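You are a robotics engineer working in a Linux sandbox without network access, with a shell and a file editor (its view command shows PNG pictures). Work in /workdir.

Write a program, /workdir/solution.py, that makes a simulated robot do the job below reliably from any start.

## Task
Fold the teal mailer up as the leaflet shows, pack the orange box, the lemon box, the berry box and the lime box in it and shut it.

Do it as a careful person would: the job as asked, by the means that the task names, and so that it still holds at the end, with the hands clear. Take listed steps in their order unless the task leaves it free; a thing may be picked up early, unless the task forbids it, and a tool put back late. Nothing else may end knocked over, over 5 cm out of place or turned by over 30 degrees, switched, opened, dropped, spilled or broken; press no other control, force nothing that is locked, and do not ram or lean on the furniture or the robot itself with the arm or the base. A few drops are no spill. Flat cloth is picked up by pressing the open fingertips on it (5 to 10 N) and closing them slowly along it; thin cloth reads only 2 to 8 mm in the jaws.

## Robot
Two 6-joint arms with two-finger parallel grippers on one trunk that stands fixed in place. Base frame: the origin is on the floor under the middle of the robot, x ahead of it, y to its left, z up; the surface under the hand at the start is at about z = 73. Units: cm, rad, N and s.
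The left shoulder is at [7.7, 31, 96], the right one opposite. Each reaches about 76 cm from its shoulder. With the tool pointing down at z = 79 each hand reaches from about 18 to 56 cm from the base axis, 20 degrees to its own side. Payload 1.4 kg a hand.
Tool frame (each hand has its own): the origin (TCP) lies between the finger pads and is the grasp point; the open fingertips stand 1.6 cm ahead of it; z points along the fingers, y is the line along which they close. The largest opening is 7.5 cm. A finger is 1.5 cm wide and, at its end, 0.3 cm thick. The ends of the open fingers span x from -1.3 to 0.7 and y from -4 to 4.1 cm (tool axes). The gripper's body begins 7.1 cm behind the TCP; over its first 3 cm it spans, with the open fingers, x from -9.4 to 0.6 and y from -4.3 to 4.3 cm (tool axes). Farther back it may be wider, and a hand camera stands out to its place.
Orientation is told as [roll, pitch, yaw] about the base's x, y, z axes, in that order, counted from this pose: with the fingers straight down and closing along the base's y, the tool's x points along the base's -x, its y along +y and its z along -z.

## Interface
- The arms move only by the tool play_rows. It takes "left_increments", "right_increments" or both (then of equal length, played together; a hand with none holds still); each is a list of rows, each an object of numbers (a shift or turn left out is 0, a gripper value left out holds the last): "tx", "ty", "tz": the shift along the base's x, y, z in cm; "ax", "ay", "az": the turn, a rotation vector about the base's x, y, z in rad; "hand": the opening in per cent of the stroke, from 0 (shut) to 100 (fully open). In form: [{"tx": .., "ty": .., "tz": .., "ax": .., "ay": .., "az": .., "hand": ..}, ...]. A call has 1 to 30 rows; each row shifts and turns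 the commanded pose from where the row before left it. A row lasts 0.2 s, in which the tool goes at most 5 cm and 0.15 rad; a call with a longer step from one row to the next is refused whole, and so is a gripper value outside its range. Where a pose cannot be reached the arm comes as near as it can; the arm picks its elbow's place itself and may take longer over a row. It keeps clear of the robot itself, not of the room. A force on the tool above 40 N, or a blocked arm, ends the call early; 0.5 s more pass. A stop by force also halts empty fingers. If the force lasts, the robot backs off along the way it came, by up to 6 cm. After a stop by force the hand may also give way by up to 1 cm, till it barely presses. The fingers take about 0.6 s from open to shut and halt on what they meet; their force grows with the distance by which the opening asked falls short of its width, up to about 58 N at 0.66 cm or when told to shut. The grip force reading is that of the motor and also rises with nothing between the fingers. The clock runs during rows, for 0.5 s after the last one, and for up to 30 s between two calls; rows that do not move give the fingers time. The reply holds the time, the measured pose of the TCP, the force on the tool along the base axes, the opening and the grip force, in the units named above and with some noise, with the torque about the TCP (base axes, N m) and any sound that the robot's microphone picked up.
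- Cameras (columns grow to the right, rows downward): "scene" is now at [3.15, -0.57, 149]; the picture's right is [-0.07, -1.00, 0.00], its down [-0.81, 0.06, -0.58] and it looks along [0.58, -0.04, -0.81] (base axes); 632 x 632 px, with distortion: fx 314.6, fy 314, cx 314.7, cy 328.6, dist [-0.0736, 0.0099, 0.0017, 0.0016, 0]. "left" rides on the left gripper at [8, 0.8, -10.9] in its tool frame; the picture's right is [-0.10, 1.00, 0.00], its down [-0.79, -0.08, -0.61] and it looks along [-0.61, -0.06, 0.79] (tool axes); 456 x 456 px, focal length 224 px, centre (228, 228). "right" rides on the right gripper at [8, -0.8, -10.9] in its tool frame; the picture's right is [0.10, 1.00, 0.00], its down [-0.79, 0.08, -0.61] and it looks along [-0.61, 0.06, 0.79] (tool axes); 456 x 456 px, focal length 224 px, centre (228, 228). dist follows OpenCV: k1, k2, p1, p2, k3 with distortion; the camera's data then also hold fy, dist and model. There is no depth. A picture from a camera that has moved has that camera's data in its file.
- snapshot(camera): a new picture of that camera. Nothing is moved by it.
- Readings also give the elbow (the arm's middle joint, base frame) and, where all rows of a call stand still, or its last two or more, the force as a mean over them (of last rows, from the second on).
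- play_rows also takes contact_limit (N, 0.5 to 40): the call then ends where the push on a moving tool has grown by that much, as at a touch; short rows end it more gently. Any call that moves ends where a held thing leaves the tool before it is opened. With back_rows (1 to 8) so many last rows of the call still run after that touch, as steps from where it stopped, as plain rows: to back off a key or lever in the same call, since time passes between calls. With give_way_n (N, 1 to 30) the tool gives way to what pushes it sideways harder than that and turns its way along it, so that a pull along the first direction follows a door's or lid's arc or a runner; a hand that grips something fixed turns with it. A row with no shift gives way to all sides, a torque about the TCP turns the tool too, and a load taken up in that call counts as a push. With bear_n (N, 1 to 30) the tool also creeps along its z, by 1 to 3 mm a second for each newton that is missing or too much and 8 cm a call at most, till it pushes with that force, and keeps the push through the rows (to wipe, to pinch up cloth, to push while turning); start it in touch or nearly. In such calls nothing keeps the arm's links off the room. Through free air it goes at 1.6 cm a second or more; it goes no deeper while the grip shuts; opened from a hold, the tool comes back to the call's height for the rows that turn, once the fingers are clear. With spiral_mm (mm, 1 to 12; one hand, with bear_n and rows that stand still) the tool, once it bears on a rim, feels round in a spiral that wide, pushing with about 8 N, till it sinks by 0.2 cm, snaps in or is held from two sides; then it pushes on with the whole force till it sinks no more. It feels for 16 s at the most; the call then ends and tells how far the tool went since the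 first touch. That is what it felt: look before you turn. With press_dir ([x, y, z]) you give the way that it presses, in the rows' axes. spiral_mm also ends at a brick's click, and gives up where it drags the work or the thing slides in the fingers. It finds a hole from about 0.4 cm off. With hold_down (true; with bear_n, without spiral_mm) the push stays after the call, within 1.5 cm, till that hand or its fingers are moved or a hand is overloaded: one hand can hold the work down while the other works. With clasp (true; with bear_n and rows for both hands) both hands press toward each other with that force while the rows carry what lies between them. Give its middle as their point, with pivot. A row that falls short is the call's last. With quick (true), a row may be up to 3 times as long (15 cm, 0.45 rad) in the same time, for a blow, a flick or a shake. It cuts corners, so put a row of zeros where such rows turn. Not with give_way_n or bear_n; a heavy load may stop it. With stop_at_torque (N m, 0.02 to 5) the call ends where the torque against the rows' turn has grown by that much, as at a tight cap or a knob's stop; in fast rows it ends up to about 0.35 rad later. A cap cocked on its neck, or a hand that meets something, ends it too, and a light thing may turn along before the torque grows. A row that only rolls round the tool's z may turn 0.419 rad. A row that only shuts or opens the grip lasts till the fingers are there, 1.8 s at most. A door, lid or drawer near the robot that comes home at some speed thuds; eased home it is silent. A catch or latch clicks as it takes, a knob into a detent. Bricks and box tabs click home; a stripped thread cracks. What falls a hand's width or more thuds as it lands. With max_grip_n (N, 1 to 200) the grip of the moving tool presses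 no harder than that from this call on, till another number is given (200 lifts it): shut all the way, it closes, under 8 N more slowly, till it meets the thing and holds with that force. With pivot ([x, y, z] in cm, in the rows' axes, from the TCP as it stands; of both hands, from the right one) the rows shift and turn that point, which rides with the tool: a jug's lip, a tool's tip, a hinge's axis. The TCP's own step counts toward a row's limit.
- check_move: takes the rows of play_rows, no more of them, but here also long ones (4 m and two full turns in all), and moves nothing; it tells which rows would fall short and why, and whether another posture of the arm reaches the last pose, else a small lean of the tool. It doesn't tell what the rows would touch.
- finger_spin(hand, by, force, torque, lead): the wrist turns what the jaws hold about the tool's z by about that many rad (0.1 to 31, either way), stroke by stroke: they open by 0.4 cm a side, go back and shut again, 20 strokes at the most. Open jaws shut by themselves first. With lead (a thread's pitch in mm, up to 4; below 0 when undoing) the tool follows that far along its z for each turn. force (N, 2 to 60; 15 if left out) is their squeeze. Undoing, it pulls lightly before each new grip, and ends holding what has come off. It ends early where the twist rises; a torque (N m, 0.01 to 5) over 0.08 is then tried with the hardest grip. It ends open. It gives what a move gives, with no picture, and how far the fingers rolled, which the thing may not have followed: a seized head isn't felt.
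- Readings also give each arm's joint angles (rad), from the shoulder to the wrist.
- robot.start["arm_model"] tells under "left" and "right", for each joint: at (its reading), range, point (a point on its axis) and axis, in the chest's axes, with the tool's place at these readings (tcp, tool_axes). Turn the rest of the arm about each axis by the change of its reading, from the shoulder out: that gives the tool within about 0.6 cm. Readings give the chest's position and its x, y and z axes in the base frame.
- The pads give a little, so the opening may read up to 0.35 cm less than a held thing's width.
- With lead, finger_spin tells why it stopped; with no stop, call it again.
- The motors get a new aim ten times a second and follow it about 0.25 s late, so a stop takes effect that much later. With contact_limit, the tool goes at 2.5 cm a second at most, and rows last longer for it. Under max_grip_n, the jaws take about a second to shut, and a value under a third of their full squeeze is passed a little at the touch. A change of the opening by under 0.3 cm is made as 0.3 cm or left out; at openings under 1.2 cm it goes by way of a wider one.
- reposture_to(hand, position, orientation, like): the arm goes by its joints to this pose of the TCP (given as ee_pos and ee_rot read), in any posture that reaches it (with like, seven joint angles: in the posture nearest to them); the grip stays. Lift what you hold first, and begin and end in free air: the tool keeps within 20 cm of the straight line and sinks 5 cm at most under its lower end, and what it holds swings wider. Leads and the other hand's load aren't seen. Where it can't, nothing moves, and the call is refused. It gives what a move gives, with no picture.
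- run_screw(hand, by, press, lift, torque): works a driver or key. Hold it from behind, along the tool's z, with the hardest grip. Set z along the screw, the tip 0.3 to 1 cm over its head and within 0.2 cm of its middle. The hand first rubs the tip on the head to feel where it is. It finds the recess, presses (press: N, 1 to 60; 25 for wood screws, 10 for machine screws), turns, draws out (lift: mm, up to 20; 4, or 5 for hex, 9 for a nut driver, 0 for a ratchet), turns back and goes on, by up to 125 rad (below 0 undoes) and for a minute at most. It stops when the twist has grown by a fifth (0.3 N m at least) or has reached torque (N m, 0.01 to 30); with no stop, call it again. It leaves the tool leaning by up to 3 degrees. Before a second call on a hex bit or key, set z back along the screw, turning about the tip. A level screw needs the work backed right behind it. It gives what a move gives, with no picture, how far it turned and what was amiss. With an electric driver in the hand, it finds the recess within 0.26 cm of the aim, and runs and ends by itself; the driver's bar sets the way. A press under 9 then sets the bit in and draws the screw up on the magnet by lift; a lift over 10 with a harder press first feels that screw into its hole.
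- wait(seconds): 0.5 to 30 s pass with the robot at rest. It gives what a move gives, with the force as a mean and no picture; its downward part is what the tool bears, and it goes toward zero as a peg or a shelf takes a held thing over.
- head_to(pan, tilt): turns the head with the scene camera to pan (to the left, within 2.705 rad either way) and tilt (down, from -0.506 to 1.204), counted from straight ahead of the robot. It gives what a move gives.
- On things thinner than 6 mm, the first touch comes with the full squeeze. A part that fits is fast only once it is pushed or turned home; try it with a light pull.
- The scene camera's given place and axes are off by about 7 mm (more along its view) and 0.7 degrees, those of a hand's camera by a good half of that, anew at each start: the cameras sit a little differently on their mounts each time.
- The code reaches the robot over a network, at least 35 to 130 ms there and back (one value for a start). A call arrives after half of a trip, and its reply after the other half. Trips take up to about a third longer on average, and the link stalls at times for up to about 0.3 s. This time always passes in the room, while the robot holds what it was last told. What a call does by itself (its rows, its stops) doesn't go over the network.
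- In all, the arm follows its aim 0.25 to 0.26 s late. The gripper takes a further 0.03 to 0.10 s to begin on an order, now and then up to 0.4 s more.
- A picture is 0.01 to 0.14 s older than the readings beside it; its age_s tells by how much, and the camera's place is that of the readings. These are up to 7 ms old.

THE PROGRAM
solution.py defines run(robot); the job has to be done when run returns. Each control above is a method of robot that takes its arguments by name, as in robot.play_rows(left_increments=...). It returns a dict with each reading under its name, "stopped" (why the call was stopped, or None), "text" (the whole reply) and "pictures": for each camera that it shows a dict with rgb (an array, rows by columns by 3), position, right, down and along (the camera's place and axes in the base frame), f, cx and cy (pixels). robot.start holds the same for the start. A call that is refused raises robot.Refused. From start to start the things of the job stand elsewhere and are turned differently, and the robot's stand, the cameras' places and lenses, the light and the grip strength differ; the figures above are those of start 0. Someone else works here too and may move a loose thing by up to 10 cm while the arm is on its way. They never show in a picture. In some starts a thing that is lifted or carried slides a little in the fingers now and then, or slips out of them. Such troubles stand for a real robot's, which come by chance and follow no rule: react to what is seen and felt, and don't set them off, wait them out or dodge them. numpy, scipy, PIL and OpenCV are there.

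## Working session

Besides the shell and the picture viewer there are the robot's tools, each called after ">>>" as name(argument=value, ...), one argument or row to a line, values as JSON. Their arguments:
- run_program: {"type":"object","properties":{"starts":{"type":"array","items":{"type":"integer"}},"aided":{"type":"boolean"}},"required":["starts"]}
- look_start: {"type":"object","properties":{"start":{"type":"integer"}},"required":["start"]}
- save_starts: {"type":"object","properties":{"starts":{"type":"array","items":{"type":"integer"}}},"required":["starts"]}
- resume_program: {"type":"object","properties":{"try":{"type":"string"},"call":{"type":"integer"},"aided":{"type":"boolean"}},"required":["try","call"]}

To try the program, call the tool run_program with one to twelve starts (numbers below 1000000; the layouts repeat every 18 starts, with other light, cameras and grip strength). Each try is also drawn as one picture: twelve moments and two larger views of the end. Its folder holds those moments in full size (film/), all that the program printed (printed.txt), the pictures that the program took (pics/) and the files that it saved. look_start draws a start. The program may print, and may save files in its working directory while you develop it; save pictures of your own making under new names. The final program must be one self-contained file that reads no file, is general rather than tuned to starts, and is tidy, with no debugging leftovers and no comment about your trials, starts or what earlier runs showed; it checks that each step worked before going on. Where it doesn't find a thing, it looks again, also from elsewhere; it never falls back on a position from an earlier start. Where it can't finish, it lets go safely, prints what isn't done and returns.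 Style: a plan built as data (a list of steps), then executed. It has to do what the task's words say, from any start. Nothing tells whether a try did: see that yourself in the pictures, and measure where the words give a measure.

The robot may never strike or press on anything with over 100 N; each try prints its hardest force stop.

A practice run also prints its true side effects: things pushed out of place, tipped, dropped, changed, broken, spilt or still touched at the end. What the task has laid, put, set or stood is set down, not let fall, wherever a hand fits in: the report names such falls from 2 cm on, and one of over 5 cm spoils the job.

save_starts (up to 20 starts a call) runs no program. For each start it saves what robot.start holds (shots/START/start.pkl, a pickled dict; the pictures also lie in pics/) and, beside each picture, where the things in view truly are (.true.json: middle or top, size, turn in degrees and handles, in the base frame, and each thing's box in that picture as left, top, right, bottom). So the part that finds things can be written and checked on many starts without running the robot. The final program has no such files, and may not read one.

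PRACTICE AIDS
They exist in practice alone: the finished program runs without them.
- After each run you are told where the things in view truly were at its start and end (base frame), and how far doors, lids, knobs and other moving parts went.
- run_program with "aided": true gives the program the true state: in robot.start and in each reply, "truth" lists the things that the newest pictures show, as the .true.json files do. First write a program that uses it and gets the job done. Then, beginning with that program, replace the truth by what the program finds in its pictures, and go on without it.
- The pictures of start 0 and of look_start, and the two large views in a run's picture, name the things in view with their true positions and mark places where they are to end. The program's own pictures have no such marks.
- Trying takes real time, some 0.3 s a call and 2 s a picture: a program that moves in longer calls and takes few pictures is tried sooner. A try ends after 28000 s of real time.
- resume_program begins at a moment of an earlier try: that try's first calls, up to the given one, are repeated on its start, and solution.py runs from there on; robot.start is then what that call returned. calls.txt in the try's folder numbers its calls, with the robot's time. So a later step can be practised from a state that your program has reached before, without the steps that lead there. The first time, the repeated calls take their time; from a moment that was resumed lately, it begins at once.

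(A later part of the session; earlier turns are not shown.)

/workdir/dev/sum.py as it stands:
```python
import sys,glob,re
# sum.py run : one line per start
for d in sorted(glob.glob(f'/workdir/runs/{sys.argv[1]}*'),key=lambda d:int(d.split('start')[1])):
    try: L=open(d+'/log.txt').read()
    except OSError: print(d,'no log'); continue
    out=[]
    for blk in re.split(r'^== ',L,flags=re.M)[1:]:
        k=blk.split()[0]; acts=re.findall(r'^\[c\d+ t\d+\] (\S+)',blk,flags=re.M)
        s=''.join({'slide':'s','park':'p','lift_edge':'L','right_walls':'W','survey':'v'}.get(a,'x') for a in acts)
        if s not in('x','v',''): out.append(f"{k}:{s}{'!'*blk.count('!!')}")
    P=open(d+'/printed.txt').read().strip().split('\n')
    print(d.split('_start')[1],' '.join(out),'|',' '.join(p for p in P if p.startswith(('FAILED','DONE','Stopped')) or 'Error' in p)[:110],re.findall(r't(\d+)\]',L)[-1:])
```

>>> run_program(
  starts=[1,2,3,4,6,10],
  aided=true,
)

```text
start 1: the program ran to its end; ended at 690 s after 336 calls; force stops 0; side effects: none; picture: runs/097_start1/film.png
truly, at the start (base frame, cm): teal mailer middle [48.8, 7.8, 73.1], turned -94.0 degrees; orange box middle [56.3, 28.3, 73.9], turned -66.0 degrees; teal mailer inside top [49.2, 7.7, 73.2], turned -94.0 degrees; lemon box middle [61.4, -24.0, 73.9], turned -153.0 degrees; berry box middle [65.8, 12.9, 74.1], turned -151.0 degrees; lime box middle [50.9, -29.8, 73.9], turned -26.0 degrees; teal mailer front wall middle [41.5, 8.3, 73.1], turned to -0.0 degrees (shut 90.0, open 0.0); teal mailer left front ear middle [42.4, 18.4, 73.1], turned to -0.0 degrees (shut 90.0, open 0.0); teal mailer right front ear middle [40.9, -1.8, 73.1], turned to -0.0 degrees (shut 90.0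, open 0.0); teal mailer left outer wall middle [49.6, 18.5, 73.1], turned to 0.0 degrees (shut 90.0, open 0.0); teal mailer left wall top middle [49.8, 21.3, 73.1], turned to 0.0 degrees (shut 90.0, open 0.0); teal mailer right outer wall middle [48.1, -3.0, 73.1], turned to -0.0 degrees (shut 90.0, open 0.0); teal mailer left inner wall middle [50.0, 23.9, 73.1], turned to 0.0 degrees (shut 90.0, open 0.0); cracked liner middle [54.5, -49.0, 81.7], turned 90.0 degrees; flask cup middle [52.5, -65.0, 89.6], turned -90.0 degrees; teal mailer right wall top middle [47.9, -5.7, 73.1], turned to -0.0 degrees (shut 90.0, open 0.0)
truly, at the end (base frame, cm): teal mailer middle [42.7, -2.3, 75.6], turned -93.0 degrees; orange box middle [37.4, 27.2, 73.9], turned 1.0 degrees; teal mailer inside top [43.1, -2.4, 75.7], turned -93.0 degrees; lemon box middle [36.9, -28.7, 73.9], turned 180.0 degrees; berry box middle [40.8, 34.0, 73.9], turned -180.0 degrees; lime box middle [50.9, -29.8, 73.9], turned -26.0 degrees; cracked liner middle [54.5, -49.0, 81.7], turned 90.0 degrees; flask cup middle [52.5, -65.0, 89.6], turned -90.0 degrees; mill crank middle [54.0, 50.3, 76.1], turned -90.0 degrees; teal mailer right inner wall middle [41.9, -16.9, 73.1], turned to 39.0 degrees (shut 90.0, open 0.0); teal mailer right front ear middle [39.3, -9.7, 79.3], turned to 89.6 degrees (shut 90.0, open 0.0); teal mailer right lid wing middle [49.3, -10.2, 86.6], turned to 21.9 degrees (shut 90.0, open 0.0); flask casing middle [52.5, -65.0, 80.5], turned -90.0 degrees; teal mailer right wall top middle [42.0, -14.2, 73.2], turned to 6.0 degrees (shut 90.0, open 0.0); teal mailer right outer wall middle [42.1, -12.3, 75.1], turned to -54.0 degrees (shut 90.0, open 0.0); teal mailer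 right back ear middle [45.8, -10.2, 79.7], turned to 85.3 degrees (shut 90.0, open 0.0)
truly, parts that move: teal mailer front wall turns from 90 (shut) to 0 (open) degrees: -0 at the start, -0 to 147.7 on the way, 87.1 at the end; teal mailer left front ear turns from 90 (shut) to 0 (open) degrees: -0 at the start, -24.6 to 61.7 on the way, 33.4 at the end; teal mailer right front ear turns from 90 (shut) to 0 (open) degrees: -0 at the start, -24.6 to 152 on the way, 89.6 at the end; teal mailer left outer wall turns from 90 (shut) to 0 (open) degrees: 0 at the start, -0.1 to 6.1 on the way, 1.7 at the end; teal mailer left wall top turns from 90 (shut) to 0 (open) degrees: 0 at the start, -0.6 to 4.7 on the way, 1.3 at the end; teal mailer right outer wall turns from 90 (shut) to 0 (open) degrees: -0 at the start, -105.1 to 0.2 on the way, -54 at the end; teal mailer left inner wall turns from 90 (shut) to 0 (open) degrees: 0 at the start, 0 to 4.2 on the way, 1.3 at the end; teal mailer right wall top turns from 90 (shut) to 0 (open) degrees: -0 at the start, -0.4 to 18 on the way, 6 at the end
FAILED 11 could not fold the left ears in
c 336 cpu 83 {'survey': 2, 'park': 3, 'slide first': 2, 'lift_edge front': 2, 'crease_ears left': 3}

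start 2: the program ran to its end; ended at 853 s after 453 calls; force stops 0; side effects: none; picture: runs/097_start2/film.png
truly, at the start (base frame, cm): teal mailer middle [41.1, 14.9, 73.1], turned -100.0 degrees; orange box middle [40.6, 33.1, 74.1], turned -78.0 degrees; teal mailer inside top [41.5, 14.9, 73.2], turned -100.0 degrees; lemon box middle [56.2, -17.9, 73.9], turned -141.0 degrees; berry box middle [54.1, 40.4, 73.9], turned -19.0 degrees; lime box middle [45.2, -16.0, 73.9], turned -7.0 degrees; teal mailer left front ear middle [35.7, 26.2, 73.1], turned to -0.0 degrees (shut 90.0, open 0.0); teal mailer left wall top middle [43.4, 28.3, 73.1], turned to -0.0 degrees (shut 90.0, open 0.0); teal mailer left inner wall middle [43.8, 30.9, 73.1], turned to 0.0 degrees (shut 90.0, open 0.0); teal mailer left outer wall middle [42.9, 25.6, 73.1], turned to -0.0 degrees (shut 90.0, open 0.0); teal mailer right front ear middle [32.3, 6.2, 73.1], turned to 0.0 degrees (shut 90.0, open 0.0); teal mailer right inner wall middle [38.4, -1.0, 73.1], turned to -0.0 degrees (shut 90.0, open 0.0); teal mailer right wall top middle [38.8, 1.6, 73.1], turned to -0.0 degrees (shut 90.0, open 0.0); teal mailer front wall middle [33.8, 16.2, 73.1], turned to 0.0 degrees (shut 90.0, open 0.0); teal mailer right outer wall middle [39.3, 4.3, 73.1], turned to 0.0 degrees (shut 90.0, open 0.0); teal mailer left back ear middle [49.9, 23.7, 73.1], turned to 0.0 degrees (shut 90.0, open 0.0)
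truly, at the end (base frame, cm): teal mailer middle [41.9, 2.4, 73.1], turned -90.0 degrees; orange box middle [55.6, 30.1, 73.9], turned 0.0 degrees; teal mailer inside top [42.3, 2.4, 73.2], turned -90.0 degrees; lemon box middle [37.1, -25.7, 73.9], turned 180.0 degrees; berry box middle [54.1, 40.4, 73.9], turned -19.0 degrees; lime box middle [46.9, -25.6, 73.9], turned 0.0 degrees; flask cup middle [47.5, -55.0, 89.6], turned -90.0 degrees; cracked liner middle [49.5, -39.0, 81.7], turned 90.0 degrees; flask casing middle [47.5, -55.0, 80.5], turned -90.0 degrees; teal mailer left inner wall middle [42.0, 18.6, 73.1], turned to 0.4 degrees (shut 90.0, open 0.0); mill crank middle [49.0, 60.3, 76.1], turned -90.0 degrees; teal mailer left wall top middle [41.9, 15.9, 73.1], turned to 0.0 degrees (shut 90.0, open 0.0); teal mailer left lid wing middle [48.0, 11.6, 83.0], turned to 0.2 degrees (shut 90.0, open 0.0); teal mailer right inner wall middle [41.8, -10.8, 77.0], turned to 55.3 degrees (shut 90.0, open 0.0); domed thumb nut middle [55.0, 57.0, 75.0], turned 90.0 degrees; teal mailer left front ear middle [39.0, 10.4, 75.6], turned to 89.4 degrees (shut 90.0, open 0.0)
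truly, parts that move: teal mailer left front ear turns from 90 (shut) to 0 (open) degrees: -0 at the start, -14.1 to 151.9 on the way, 89.4 at the end; teal mailer left wall top turns from 90 (shut) to 0 (open) degrees: -0 at the start, -0.6 to 1.1 on the way, 0 at the end; teal mailer left inner wall turns from 90 (shut) to 0 (open) degrees: 0 at the start, 0 to 1.6 on the way, 0.4 at the end; teal mailer left outer wall turns from 90 (shut) to 0 (open) degrees: -0 at the start, -2.7 to 0.2 on the way, 0.1 at the end; teal mailer right front ear turns from 90 (shut) to 0 (open) degrees: 0 at the start, -14.1 to 150.6 on the way, 89.1 at the end; teal mailer right inner wall turns from 90 (shut) to 0 (open) degrees: -0 at the start, -0 to 116.1 on the way, 55.3 at the end; teal mailer right wall top turns from 90 (shut) to 0 (open) degrees: -0 at the start, -0.5 to 68.2 on the way, 27.7 at the end; teal mailer front wall turns from 90 (shut) to 0 (open) degrees: 0 at the start, 0 to 144.5 on the way, 86.2 at the end
lift the right side's edge: a move was cut short: stopped in row 4 (right hand): the held thing left the tool; the commanded pose is now the measured one
FAILED 13 could not roll the right side over and latch it
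c 453 cpu 90 {'survey': 2, 'park': 3, 'slide first': 3, 'lift_edge front': 2, 'lift_edge right inner': 2, 'latch_side right': 3}

start 3: the program ran to its end; ended at 516 s after 268 calls; force stops 0; side effects: none; picture: runs/097_start3/film.png
truly, at the start (base frame, cm): teal mailer middle [43.3, -1.9, 73.1], turned -56.0 degrees; orange box middle [56.4, 30.6, 73.9], turned -11.0 degrees; teal mailer inside top [43.6, -1.6, 73.2], turned -56.0 degrees; lemon box middle [47.3, -26.7, 73.9], turned -168.0 degrees; berry box middle [69.2, 22.3, 73.9], turned 143.0 degrees; lime box middle [60.8, -21.5, 73.9], turned -82.0 degrees; teal mailer left inner wall middle [34.2, 11.5, 73.1], turned to -0.0 degrees (shut 90.0, open 0.0); teal mailer left wall top middle [35.7, 9.3, 73.1], turned to -0.0 degrees (shut 90.0, open 0.0); teal mailer left outer wall middle [37.2, 7.1, 73.1], turned to -0.0 degrees (shut 90.0, open 0.0); teal mailer left back ear middle [43.6, 10.6, 73.1], turned to 0.0 degrees (shut 90.0, open 0.0); teal mailer left front ear middle [31.6, 2.5, 73.1], turned to -0.0 degrees (shut 90.0, open 0.0); teal mailer left lid wing middle [50.4, 14.1, 73.1], turned to 0.0 degrees (shut 90.0, open 0.0); teal mailer front wall middle [37.2, -6.0, 73.1], turned to 0.0 degrees (shut 90.0, open 0.0); teal mailer back wall middle [49.4, 2.3, 73.1], turned to -0.0 degrees (shut 90.0, open 0.0); teal mailer lid middle [55.4, 6.4, 73.1], turned to -0.0 degrees (shut 90.0, open 0.0); teal mailer right front ear middle [43.0, -14.3, 73.1], turned to -0.0 degrees (shut 90.0, open 0.0)
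truly, at the end (base frame, cm): teal mailer middle [36.6, 1.8, 73.1], turned -89.0 degrees; orange box middle [56.4, 30.6, 73.9], turned -11.0 degrees; teal mailer inside top [37.0, 1.8, 73.2], turned -89.0 degrees; lemon box middle [47.3, -26.7, 73.9], turned -168.0 degrees; berry box middle [38.6, 30.0, 73.9], turned -180.0 degrees; lime box middle [38.7, -32.7, 73.9], turned 0.0 degrees; flask cup middle [52.5, -60.0, 89.6], turned -90.0 degrees; cracked liner middle [54.5, -44.0, 81.7], turned 90.0 degrees; teal mailer left inner wall middle [36.2, 18.0, 73.1], turned to 0.3 degrees (shut 90.0, open 0.0); flask casing middle [52.5, -60.0, 80.5], turned -90.0 degrees; teal mailer left wall top middle [36.3, 15.3, 73.1], turned to -0.3 degrees (shut 90.0, open 0.0); mill crank middle [54.0, 55.3, 76.1], turned -90.0 degrees; teal mailer right inner wall middle [36.9, -14.4, 73.1], turned to -0.0 degrees (shut 90.0, open 0.0); teal mailer left front ear middle [29.3, 11.8, 74.0], turned to 0.1 degrees (shut 90.0, open 0.0); ring burr middle [48.5, 63.5, 74.3], turned -120.0 degrees; teal mailer left outer wall middle [36.3, 12.6, 73.1], turned to 0.0 degrees (shut 90.0, open 0.0)
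truly, parts that move: teal mailer left inner wall turns from 90 (shut) to 0 (open) degrees: -0 at the start, -0 to 0.3 on the way, 0.3 at the end; teal mailer left wall top turns from 90 (shut) to 0 (open) degrees: -0 at the start, -0.4 to -0 on the way, -0.3 at the end; teal mailer left outer wall turns from 90 (shut) to 0 (open) degrees: -0 at the start, -0.1 to 0.1 on the way, 0 at the end; teal mailer left back ear turns from 90 (shut) to 0 (open) degrees: 0 at the start, -0.1 to 0.2 on the way, 0.2 at the end; teal mailer left front ear turns from 90 (shut) to 0 (open) degrees: -0 at the start, -0 to 0.1 on the way, 0.1 at the end; teal mailer left lid wing turns from 90 (shut) to 0 (open) degrees: 0 at the start, -0.1 to 0.2 on the way, 0.2 at the end; teal mailer front wall turns from 90 (shut) to 0 (open) degrees: 0 at the start, 0 to 43.3 on the way, 21.6 at the end; teal mailer back wall turns from 90 (shut) to 0 (open) degrees: -0 at the start, -0.2 to 54.8 on the way, 26.6 at the end
FAILED 6 could not raise the back wall
c 268 cpu 70 {'survey': 2, 'park': 2, 'slide first': 2, 'lift_edge front': 3, 'raise_back': 3}

start 4: the program ran to its end; ended at 584 s after 314 calls; force stops 0; side effects: none; picture: runs/097_start4/film.png
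truly, at the start (base frame, cm): teal mailer middle [41.3, -4.6, 73.1], turned -123.0 degrees; orange box middle [55.4, 28.7, 73.9], turned 22.0 degrees; teal mailer inside top [41.6, -4.9, 73.2], turned -123.0 degrees; berry box middle [67.8, 20.0, 73.9], turned -137.0 degrees; lime box middle [64.4, -16.7, 74.0], turned -178.0 degrees; teal mailer right front ear middle [29.7, -9.2, 73.1], turned to -0.0 degrees (shut 90.0, open 0.0); teal mailer right wall top middle [33.9, -16.0, 73.1], turned to -0.0 degrees (shut 90.0, open 0.0); teal mailer right outer wall middle [35.4, -13.7, 73.1], turned to -0.0 degrees (shut 90.0, open 0.0); teal mailer right inner wall middle [32.4, -18.2, 73.1], turned to -0.0 degrees (shut 90.0, open 0.0); teal mailer right back ear middle [41.8, -17.1, 73.1], turned to 0.0 degrees (shut 90.0, open 0.0); teal mailer front wall middle [35.1, -0.6, 73.1], turned to -0.0 degrees (shut 90.0, open 0.0); teal mailer back wall middle [47.5, -8.7, 73.1], turned to -0.0 degrees (shut 90.0, open 0.0); teal mailer right lid wing middle [48.7, -20.5, 73.1], turned to 0.0 degrees (shut 90.0, open 0.0); teal mailer lid middle [53.6, -12.7, 73.1], turned to -0.0 degrees (shut 90.0, open 0.0); teal mailer left front ear middle [40.8, 7.8, 73.1], turned to -0.0 degrees (shut 90.0, open 0.0); teal mailer left outer wall middle [47.2, 4.4, 73.1], turned to -0.0 degrees (shut 90.0, open 0.0)
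truly, at the end (base frame, cm): teal mailer middle [41.0, 1.8, 73.1], turned -92.0 degrees; orange box middle [55.4, 28.7, 73.9], turned 22.0 degrees; teal mailer inside top [41.4, 1.8, 73.2], turned -92.0 degrees; lemon box middle [36.5, -27.3, 73.9], turned 0.0 degrees; berry box middle [37.5, 30.1, 73.9], turned -179.0 degrees; lime box middle [36.2, -33.9, 73.9], turned -179.0 degrees; flask cup middle [52.5, -60.0, 89.6], turned -90.0 degrees; cracked liner middle [54.5, -44.0, 81.7], turned 90.0 degrees; flask casing middle [52.5, -60.0, 80.5], turned -90.0 degrees; teal mailer left inner wall middle [41.5, 18.0, 73.1], turned to 0.0 degrees (shut 90.0, open 0.0); teal mailer left front ear middle [34.2, 12.2, 73.8], turned to 0.4 degrees (shut 90.0, open 0.0); mill crank middle [54.0, 55.3, 76.1], turned -90.0 degrees; teal mailer left wall top middle [41.5, 15.3, 73.1], turned to -0.0 degrees (shut 90.0, open 0.0); teal mailer right inner wall middle [40.5, -14.4, 73.1], turned to 0.1 degrees (shut 90.0, open 0.0); teal mailer left lid wing middle [48.1, 10.9, 82.9], turned to 0.1 degrees (shut 90.0, open 0.0); teal mailer left outer wall middle [41.4, 12.6, 73.1], turned to 0.0 degrees (shut 90.0, open 0.0)
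truly, parts that move: teal mailer right front ear turns from 90 (shut) to 0 (open) degrees: -0 at the start, -0 to 0.2 on the way, 0.2 at the end; teal mailer right wall top turns from 90 (shut) to 0 (open) degrees: -0 at the start, -0.1 to -0 on the way, -0.1 at the end; teal mailer right outer wall turns from 90 (shut) to 0 (open) degrees: -0 at the start, -0.1 to 0.2 on the way, 0.1 at the end; teal mailer right inner wall turns from 90 (shut) to 0 (open) degrees: -0 at the start, -0 to 0.1 on the way, 0.1 at the end; teal mailer right back ear turns from 90 (shut) to 0 (open) degrees: 0 at the start, -6.5 to 0.4 on the way, -1.2 at the end; teal mailer front wall turns from 90 (shut) to 0 (open) degrees: -0 at the start, -0 to 38.4 on the way, 18.1 at the end; teal mailer back wall turns from 90 (shut) to 0 (open) degrees: -0 at the start, -0.1 to 143.6 on the way, 79 at the end; teal mailer right lid wing turns from 90 (shut) to 0 (open) degrees: 0 at the start, 0 to 43.8 on the way, 23.4 at the end
move the boxes aside: the berry box is not in the jaws
FAILED 9 could not crease the front wall
c 314 cpu 76 {'survey': 2, 'park': 5, 'slide first': 2, 'lift_edge front': 2, 'crease_front': 3}

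start 6: the program ran to its end; ended at 1565 s after 928 calls; force stops 1, the hardest at 40 N; side effects: none; picture: runs/097_start6/film.png
truly, at the start (base frame, cm): teal mailer middle [33.7, -12.1, 73.1], turned -125.0 degrees; orange box middle [38.4, 22.9, 73.9], turned 16.0 degrees; teal mailer inside top [34.0, -12.3, 73.2], turned -125.0 degrees; lemon box middle [35.7, -34.9, 73.9], turned 110.0 degrees; berry box middle [59.0, 20.3, 73.9], turned 101.0 degrees; lime box middle [51.1, -29.2, 74.1], turned 41.0 degrees; teal mailer right back ear middle [33.8, -24.6, 73.1], turned to 0.0 degrees (shut 90.0, open 0.0); teal mailer right outer wall middle [27.5, -21.0, 73.1], turned to 0.0 degrees (shut 90.0, open 0.0); teal mailer right wall top middle [25.9, -23.2, 73.1], turned to -0.0 degrees (shut 90.0, open 0.0); teal mailer right inner wall middle [24.4, -25.4, 73.1], turned to -0.0 degrees (shut 90.0, open 0.0); teal mailer back wall middle [39.7, -16.4, 73.1], turned to -0.0 degrees (shut 90.0, open 0.0); teal mailer right lid wing middle [40.5, -28.2, 73.1], turned to 0.0 degrees (shut 90.0, open 0.0); teal mailer left front ear middle [33.6, 0.3, 73.1], turned to -0.0 degrees (shut 90.0, open 0.0); teal mailer right front ear middle [21.9, -16.3, 73.1], turned to 0.0 degrees (shut 90.0, open 0.0); teal mailer lid middle [45.7, -20.5, 73.1], turned to -0.0 degrees (shut 90.0, open 0.0); teal mailer front wall middle [27.6, -7.9, 73.1], turned to 0.0 degrees (shut 90.0, open 0.0)
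truly, at the end (base frame, cm): teal mailer middle [43.8, -1.3, 73.1], turned -91.0 degrees; orange box middle [43.8, 4.5, 74.1], turned -1.0 degrees; teal mailer inside top [44.2, -1.3, 73.2], turned -91.0 degrees; lemon box middle [44.2, -6.6, 74.1], turned -175.0 degrees; berry box middle [43.4, 1.0, 74.1], turned -179.0 degrees; lime box middle [44.0, -2.5, 74.1], turned 5.0 degrees; cracked liner middle [39.5, -49.0, 81.7], turned 90.0 degrees; flask cup middle [37.5, -65.0, 89.6], turned -90.0 degrees; mill crank middle [39.0, 50.3, 76.1], turned -90.0 degrees; domed thumb nut middle [45.0, 47.0, 75.0], turned 90.0 degrees; ring burr middle [33.5, 58.5, 74.3], turned -120.0 degrees; flask casing middle [37.5, -65.0, 80.5], turned -90.0 degrees; parts board middle [45.0, 50.0, 74.1], turned -90.0 degrees; setting wheel middle [45.0, 53.3, 74.4], turned 90.0 degrees; mill spindle middle [51.0, 53.5, 80.0], turned 90.0 degrees; cone burr middle [51.0, 47.0, 75.1], turned 90.0 degrees
truly, parts that move: teal mailer right back ear turns from 90 (shut) to 0 (open) degrees: 0 at the start, -6.4 to 145.7 on the way, 89.4 at the end; teal mailer right outer wall turns from 90 (shut) to 0 (open) degrees: 0 at the start, -0.2 to 91.4 on the way, 89.5 at the end; teal mailer right wall top turns from 90 (shut) to 0 (open) degrees: -0 at the start, -0.5 to 90.3 on the way, 78.6 at the end; teal mailer right inner wall turns from 90 (shut) to 0 (open) degrees: -0 at the start, -0 to 108.8 on the way, 100.4 at the end; teal mailer back wall turns from 90 (shut) to 0 (open) degrees: -0 at the start, -0.2 to 143 on the way, 89.5 at the end; teal mailer right lid wing turns from 90 (shut) to 0 (open) degrees: 0 at the start, -19.7 to 116.1 on the way, 66.5 at the end; teal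 mailer left front ear turns from 90 (shut) to 0 (open) degrees: -0 at the start, -17.2 to 146.5 on the way, 89.4 at the end; teal mailer right front ear turns from 90 (shut) to 0 (open) degrees: 0 at the start, -17.2 to 151 on the way, 89.4 at the end
lift the front wall's edge: a move was cut short: stopped in row 6 (right hand): the force on the tool passed its limit at 40 N (the readings are from after the stop); the commanded pose is now the measured one
lift the right side's edge: a move was cut short: stopped in row 4 (right hand): the held thing left the tool; the commanded pose is now the measured one
lift the left side's edge: a move was cut short: stopped in row 4 (left hand): the held thing left the tool; the commanded pose is now the measured one
FAILED 21 could not slide the mailer to its place
c 928 cpu 166 {'survey': 2, 'park': 3, 'slide first': 3, 'lift_edge front': 5, 'lift_edge right wing': 2, 'slide upright': 16, 'lift_edge right inner': 2, 'lift_edge left inner': 3}

start 10: the program ran to its end; ended at 818 s after 440 calls; force stops 0; side effects: none; picture: runs/097_start10/film.png
truly, at the start (base frame, cm): teal mailer middle [43.1, -2.2, 73.1], turned 40.0 degrees; orange box middle [62.1, 13.2, 73.9], turned -167.0 degrees; teal mailer inside top [42.9, -1.9, 73.2], turned 40.0 degrees; lemon box middle [56.5, -44.8, 73.9], turned 177.0 degrees; berry box middle [67.2, 22.1, 73.9], turned 8.0 degrees; lime box middle [53.9, -30.7, 73.9], turned -55.0 degrees; ring burr middle [43.5, 53.5, 74.3], turned -120.0 degrees; mill crank middle [49.0, 45.3, 76.1], turned -90.0 degrees; teal mailer left inner wall middle [30.7, -12.6, 73.1], turned to -0.0 degrees (shut 90.0, open 0.0); teal mailer left front ear middle [40.0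, -14.3, 73.1], turned to -0.0 degrees (shut 90.0, open 0.0); teal mailer left wall top middle [32.8, -10.9, 73.1], turned to -0.0 degrees (shut 90.0, open 0.0); teal mailer left outer wall middle [34.9, -9.2, 73.1], turned to -0.0 degrees (shut 90.0, open 0.0); setting wheel middle [55.0, 48.3, 74.4], turned 90.0 degrees; domed thumb nut middle [55.0, 42.0, 75.0], turned 90.0 degrees; parts board middle [55.0, 45.0, 74.1], turned -90.0 degrees; mill spindle middle [61.0, 48.5, 80.0], turned 90.0 degrees
truly, at the end (base frame, cm): teal mailer middle [41.9, -5.5, 73.1], turned -89.0 degrees; orange box middle [37.2, 24.4, 73.9], turned -180.0 degrees; teal mailer inside top [42.3, -5.5, 73.2], turned -89.0 degrees; lemon box middle [56.5, -44.8, 73.9], turned 177.0 degrees; berry box middle [67.2, 22.1, 73.9], turned 8.0 degrees; lime box middle [37.7, -32.7, 73.9], turned 0.0 degrees; cracked liner middle [49.5, -54.0, 81.7], turned 90.0 degrees; ring burr middle [43.5, 53.5, 74.3], turned -120.0 degrees; mill crank middle [49.0, 45.3, 76.1], turned -90.0 degrees; flask cup middle [47.5, -70.0, 89.6], turned -90.0 degrees; teal mailer right inner wall middle [42.1, -21.7, 73.1], turned to 0.3 degrees (shut 90.0, open 0.0); teal mailer right lid wing middle [47.8, -14.7, 83.0], turned to -0.4 degrees (shut 90.0, open 0.0); domed thumb nut middle [55.0, 42.0, 75.0], turned 90.0 degrees; teal mailer right wall top middle [42.1, -19.0, 73.1], turned to -0.2 degrees (shut 90.0, open 0.0); teal mailer right front ear middle [38.6, -13.6, 75.8], turned to 88.2 degrees (shut 90.0, open 0.0); setting wheel middle [55.0, 48.3, 74.4], turned 90.0 degrees
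truly, parts that move: teal mailer left inner wall turns from 90 (shut) to 0 (open) degrees: -0 at the start, -0 to 1.4 on the way, 0.3 at the end; teal mailer left front ear turns from 90 (shut) to 0 (open) degrees: -0 at the start, -0 to 147.8 on the way, 87.2 at the end; teal mailer left wall top turns from 90 (shut) to 0 (open) degrees: -0 at the start, -0.5 to 0.9 on the way, -0.3 at the end; teal mailer left outer wall turns from 90 (shut) to 0 (open) degrees: -0 at the start, -2.4 to 0.2 on the way, 0 at the end; teal mailer tuck flap turns from 90 (shut) to 0 (open) degrees: -0 at the start, -0 to 0.8 on the way, 0.5 at the end; teal mailer right lid wing turns from 90 (shut) to 0 (open) degrees: 0 at the start, -20.2 to 42.4 on the way, -0.4 at the end; teal mailer back wall turns from 90 (shut) to 0 (open) degrees: -0 at the start, -0.3 to 143.4 on the way, 84.3 at the end; teal mailer lid turns from 90 (shut) to 0 (open) degrees: -0 at the start, -0.1 to 5.9 on the way, 1.2 at the end
fold the left ears in: the left hand cannot reach [34.7  6.1 74.7]
FAILED 13 could not set the walls upright
c 440 cpu 97 {'survey': 2, 'park': 2, 'slide first': 6, 'lift_edge front': 2, 'slide upright': 2, 'crease_ears left': 2, 'right_walls': 3}
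```

```bash
cd /workdir; python3 dev/sum.py 097
```

```text
1 1:pppss 4:LL 5:sL 8:s 11:xxx | FAILED 11 could not fold the left ears in ['636']
2 1:pppsss 4:LL 5:L 8:s 13:LLxxx! | FAILED 13 could not roll the right side over and latch it ['794']
3 1:ppss 4:LLL 5:sL 6:xxx | FAILED 6 could not raise the back wall ['439']
4 1:pppss 3:pp! 4:LL 5:sL 8:s 9:xxx | FAILED 9 could not crease the front wall ['536']
6 1:pppsss 4:LLLLL! 5:LL 8:s 13:LLx! 14:LLLx! 17:sx 21:xssssssssssssss | FAILED 21 could not slide the mailer to its place ['1539']
10 1:ppssssss 4:LL 5:L 8:s 11:xsx! 13:WWW | FAILED 13 could not set the walls upright ['782']
```

```bash
cd /workdir; wc -l src/*.py; ls runs | tail -12; cat src/g_plan.py
```

```text
  194 src/a_geom.py
  162 src/b_vision.py
  138 src/b_wstate.py
  134 src/b_xboxes.py
  301 src/c_robot.py
   53 src/d_cal.py
   74 src/d_watch.py
  427 src/e_job.py
  175 src/f_pack.py
  127 src/g_plan.py
 1785 total
091_start0
092_start0
093_start0
094_start0
095_start0
096_start10
097_start1
097_start10
097_start2
097_start3
097_start4
097_start6


# ---------------------------------------------------------------- the plan

class Job(Packer):
    def let_go(self):
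        """Set down what is carried, open the jaws and take the hands away."""
        rig = self.rig
        if self.carrying and rig.arms[self.carrying].opening > 1:
            rig.lower(self.carrying)
        sides = [side for side, arm in rig.arms.items() if side in self.touching or arm.pose.tip[2] < TABLE_Z + 12]
        if sides:
            rig.free(sides)
        for side in SIDES:
            rig.aim_anew(side)
        self.touching.clear()
        self.carrying = None

    def look_again(self, expected):
        if expected is not None:
            self.see(expected)

    def look_at_all(self, expected):
        self.find_boxes()


Step = namedtuple("Step", "title action done expected needs tries", defaults=({}, (), 3))


def within(limits):
    """A test that creases stand between angles."""
    return lambda job: all(low <= job.mailer[name] <= high for name, (low, high) in limits.items())


def survey(count):
    return Step("survey the table", (Job.survey,), lambda job: len(job.sightings) >= count, None)


def slide(place, slack=1.2):
    return Step("slide the mailer to its place", (Job.slide, place),
                lambda job: offset(job.mailer, job.table.places[place]) < slack, {}, (CLEAR,), 14)


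def fold(title, action, limits, expected, needs=(), tries=3):
    return Step(title, action, within(limits), expected, needs, tries)


CLEAR = Step("move the boxes aside", (Job.park,), lambda job: not job.in_the_way(), "boxes", (), 8)
WALLS = fold("set the walls upright", (Job.right_walls,), {"front": (WALL_STANDS, 100), "back": (WALL_STANDS, 100)},
             {"front": 86, "back": 84})


def ears(side):
    names = [f"{side} {wall} ear" for wall in ("front", "back")]
    return fold(f"fold the {side} ears in", (Job.crease_ears, side), {name: (EAR_STANDS, 120) for name in names},
                {name: 88 for name in names} | {"front": 85, "back": 85}, (slide("upright", 2),))


def side_wall(side):
    inner, rim, outer = (f"{side} {part}" for part in ("inner", "rim", "outer"))
    lift = Step(f"lift the {side} side's edge", (Job.lift_edge, [side], inner, (13.5 * SIDES[side], -0.3), 90 - 90 * SIDES[side], 5.08, 32, 39),
                lambda job: job.mailer[inner] + job.mailer[rim] + 2 * job.mailer[outer] > 11, {inner: 8, rim: 8}, (), 8)
    return Step(f"roll the {side} side over and latch it", (Job.latch_side, side),
                lambda job: side in job.latched,
                {outer: 90, rim: 90, inner: 90}, (slide("upright", 2), WALLS, lift))


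PLAN = [
    survey(1),
    slide("first"),
    survey(2),
    CLEAR,
    fold("lift the front wall's edge", (Job.lift_edge, ["right"], "front", (3, -HALF_V), -90, 5.0),
         {"front": (13, 100)}, {"front": 18}, (slide("first", 2),), 8),
    fold("lift the right wing's edge", (Job.lift_edge, ["right", "left"], "right wing", (LID_U, 15.8), 0, 4.12),
         {"right wing": (11, 100)}, {"right wing": 18}, (slide("flat", 2),), 8),
    fold("raise the back wall", (Job.raise_back,), {"back": (52, 100)}, {"back": 85, "lid": 0, "right wing": 18}),
    fold("crease the back wall", (Job.crease_back,), {"back": (80, 100)}, {"back": 85, "lid": 0}),
    slide("upright"),
    fold("crease the front wall", (Job.crease_front,), {"front": (78, 100)}, {"front": 85}, (slide("upright", 2),)),
    ears("right"),
    ears("left"),
    fold("flatten the right wing", (Job.flatten_wing,), {"right wing": (-30, 11)}, {"right wing": 3, "back": 84}, (slide("upright", 2),)),
    side_wall("right"),
    side_wall("left"),
    *(Step(f"pack the {name} box", (Job.pack, name), lambda job, name=name: name in job.packed, "all",
           (slide("upright", 2), CLEAR)) for name in BOXES),
    fold("crease the wings", (Job.crease_wings,), {f"{side} wing": (50, 100) for side in SIDES},
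         {"left wing": 61, "right wing": 61, "lid": 0}, (slide("upright"),)),
    fold("crease the tuck flap", (Job.crease_tuck,), {"tuck": (52, 100)}, {"tuck": 63, "lid": -5}, (slide("upright"),)),
    fold("lower the lid", (Job.lower_lid,), {"lid": (40, 95)}, {"lid": 50, "left wing": 88, "right wing": 88}, (slide("upright"),)),
    fold("lead the tuck flap in", (Job.tuck_in,), {"lid": (62, 95), "tuck": (85, 115)}, {"lid": 66, "tuck": 103}),
    fold("press the lid shut", (Job.press_lid,), {"lid": (87, 95)}, {"lid": 91, "tuck": 88}),
]


def carry_out(job, step):
    """Do a step, and what it needs, until it is seen to be done."""
    for attempt in itertools.count():
        if step.done(job):
            return
        if attempt == step.tries:
            raise Trouble(f"could not {step.title}")
        for need in step.needs:
            carry_out(job, need)
        action, *arguments = step.action
        more = {}
        try:
            more = action(job, *arguments) or {}
        except (Trouble, job.rig.robot.Refused) as trouble:
            print(f"{step.title}: {trouble}")
            job.let_go()
        if step.expected == "all" or isinstance(step.expected, dict):
            job.see(step.expected | more if isinstance(step.expected, dict) else {})
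        if step.expected in ("all", "boxes"):
            job.find_boxes()


def run(robot):
    job = Job(robot)
    for number, step in enumerate(PLAN):
        try:
            carry_out(job, step)
        except (Trouble, robot.Refused) as trouble:
            print(f"Stopped: {trouble}. Not done: {'; '.join(step.title for step in PLAN[number:])}.")
            break
    job.rest(*SIDES)
```

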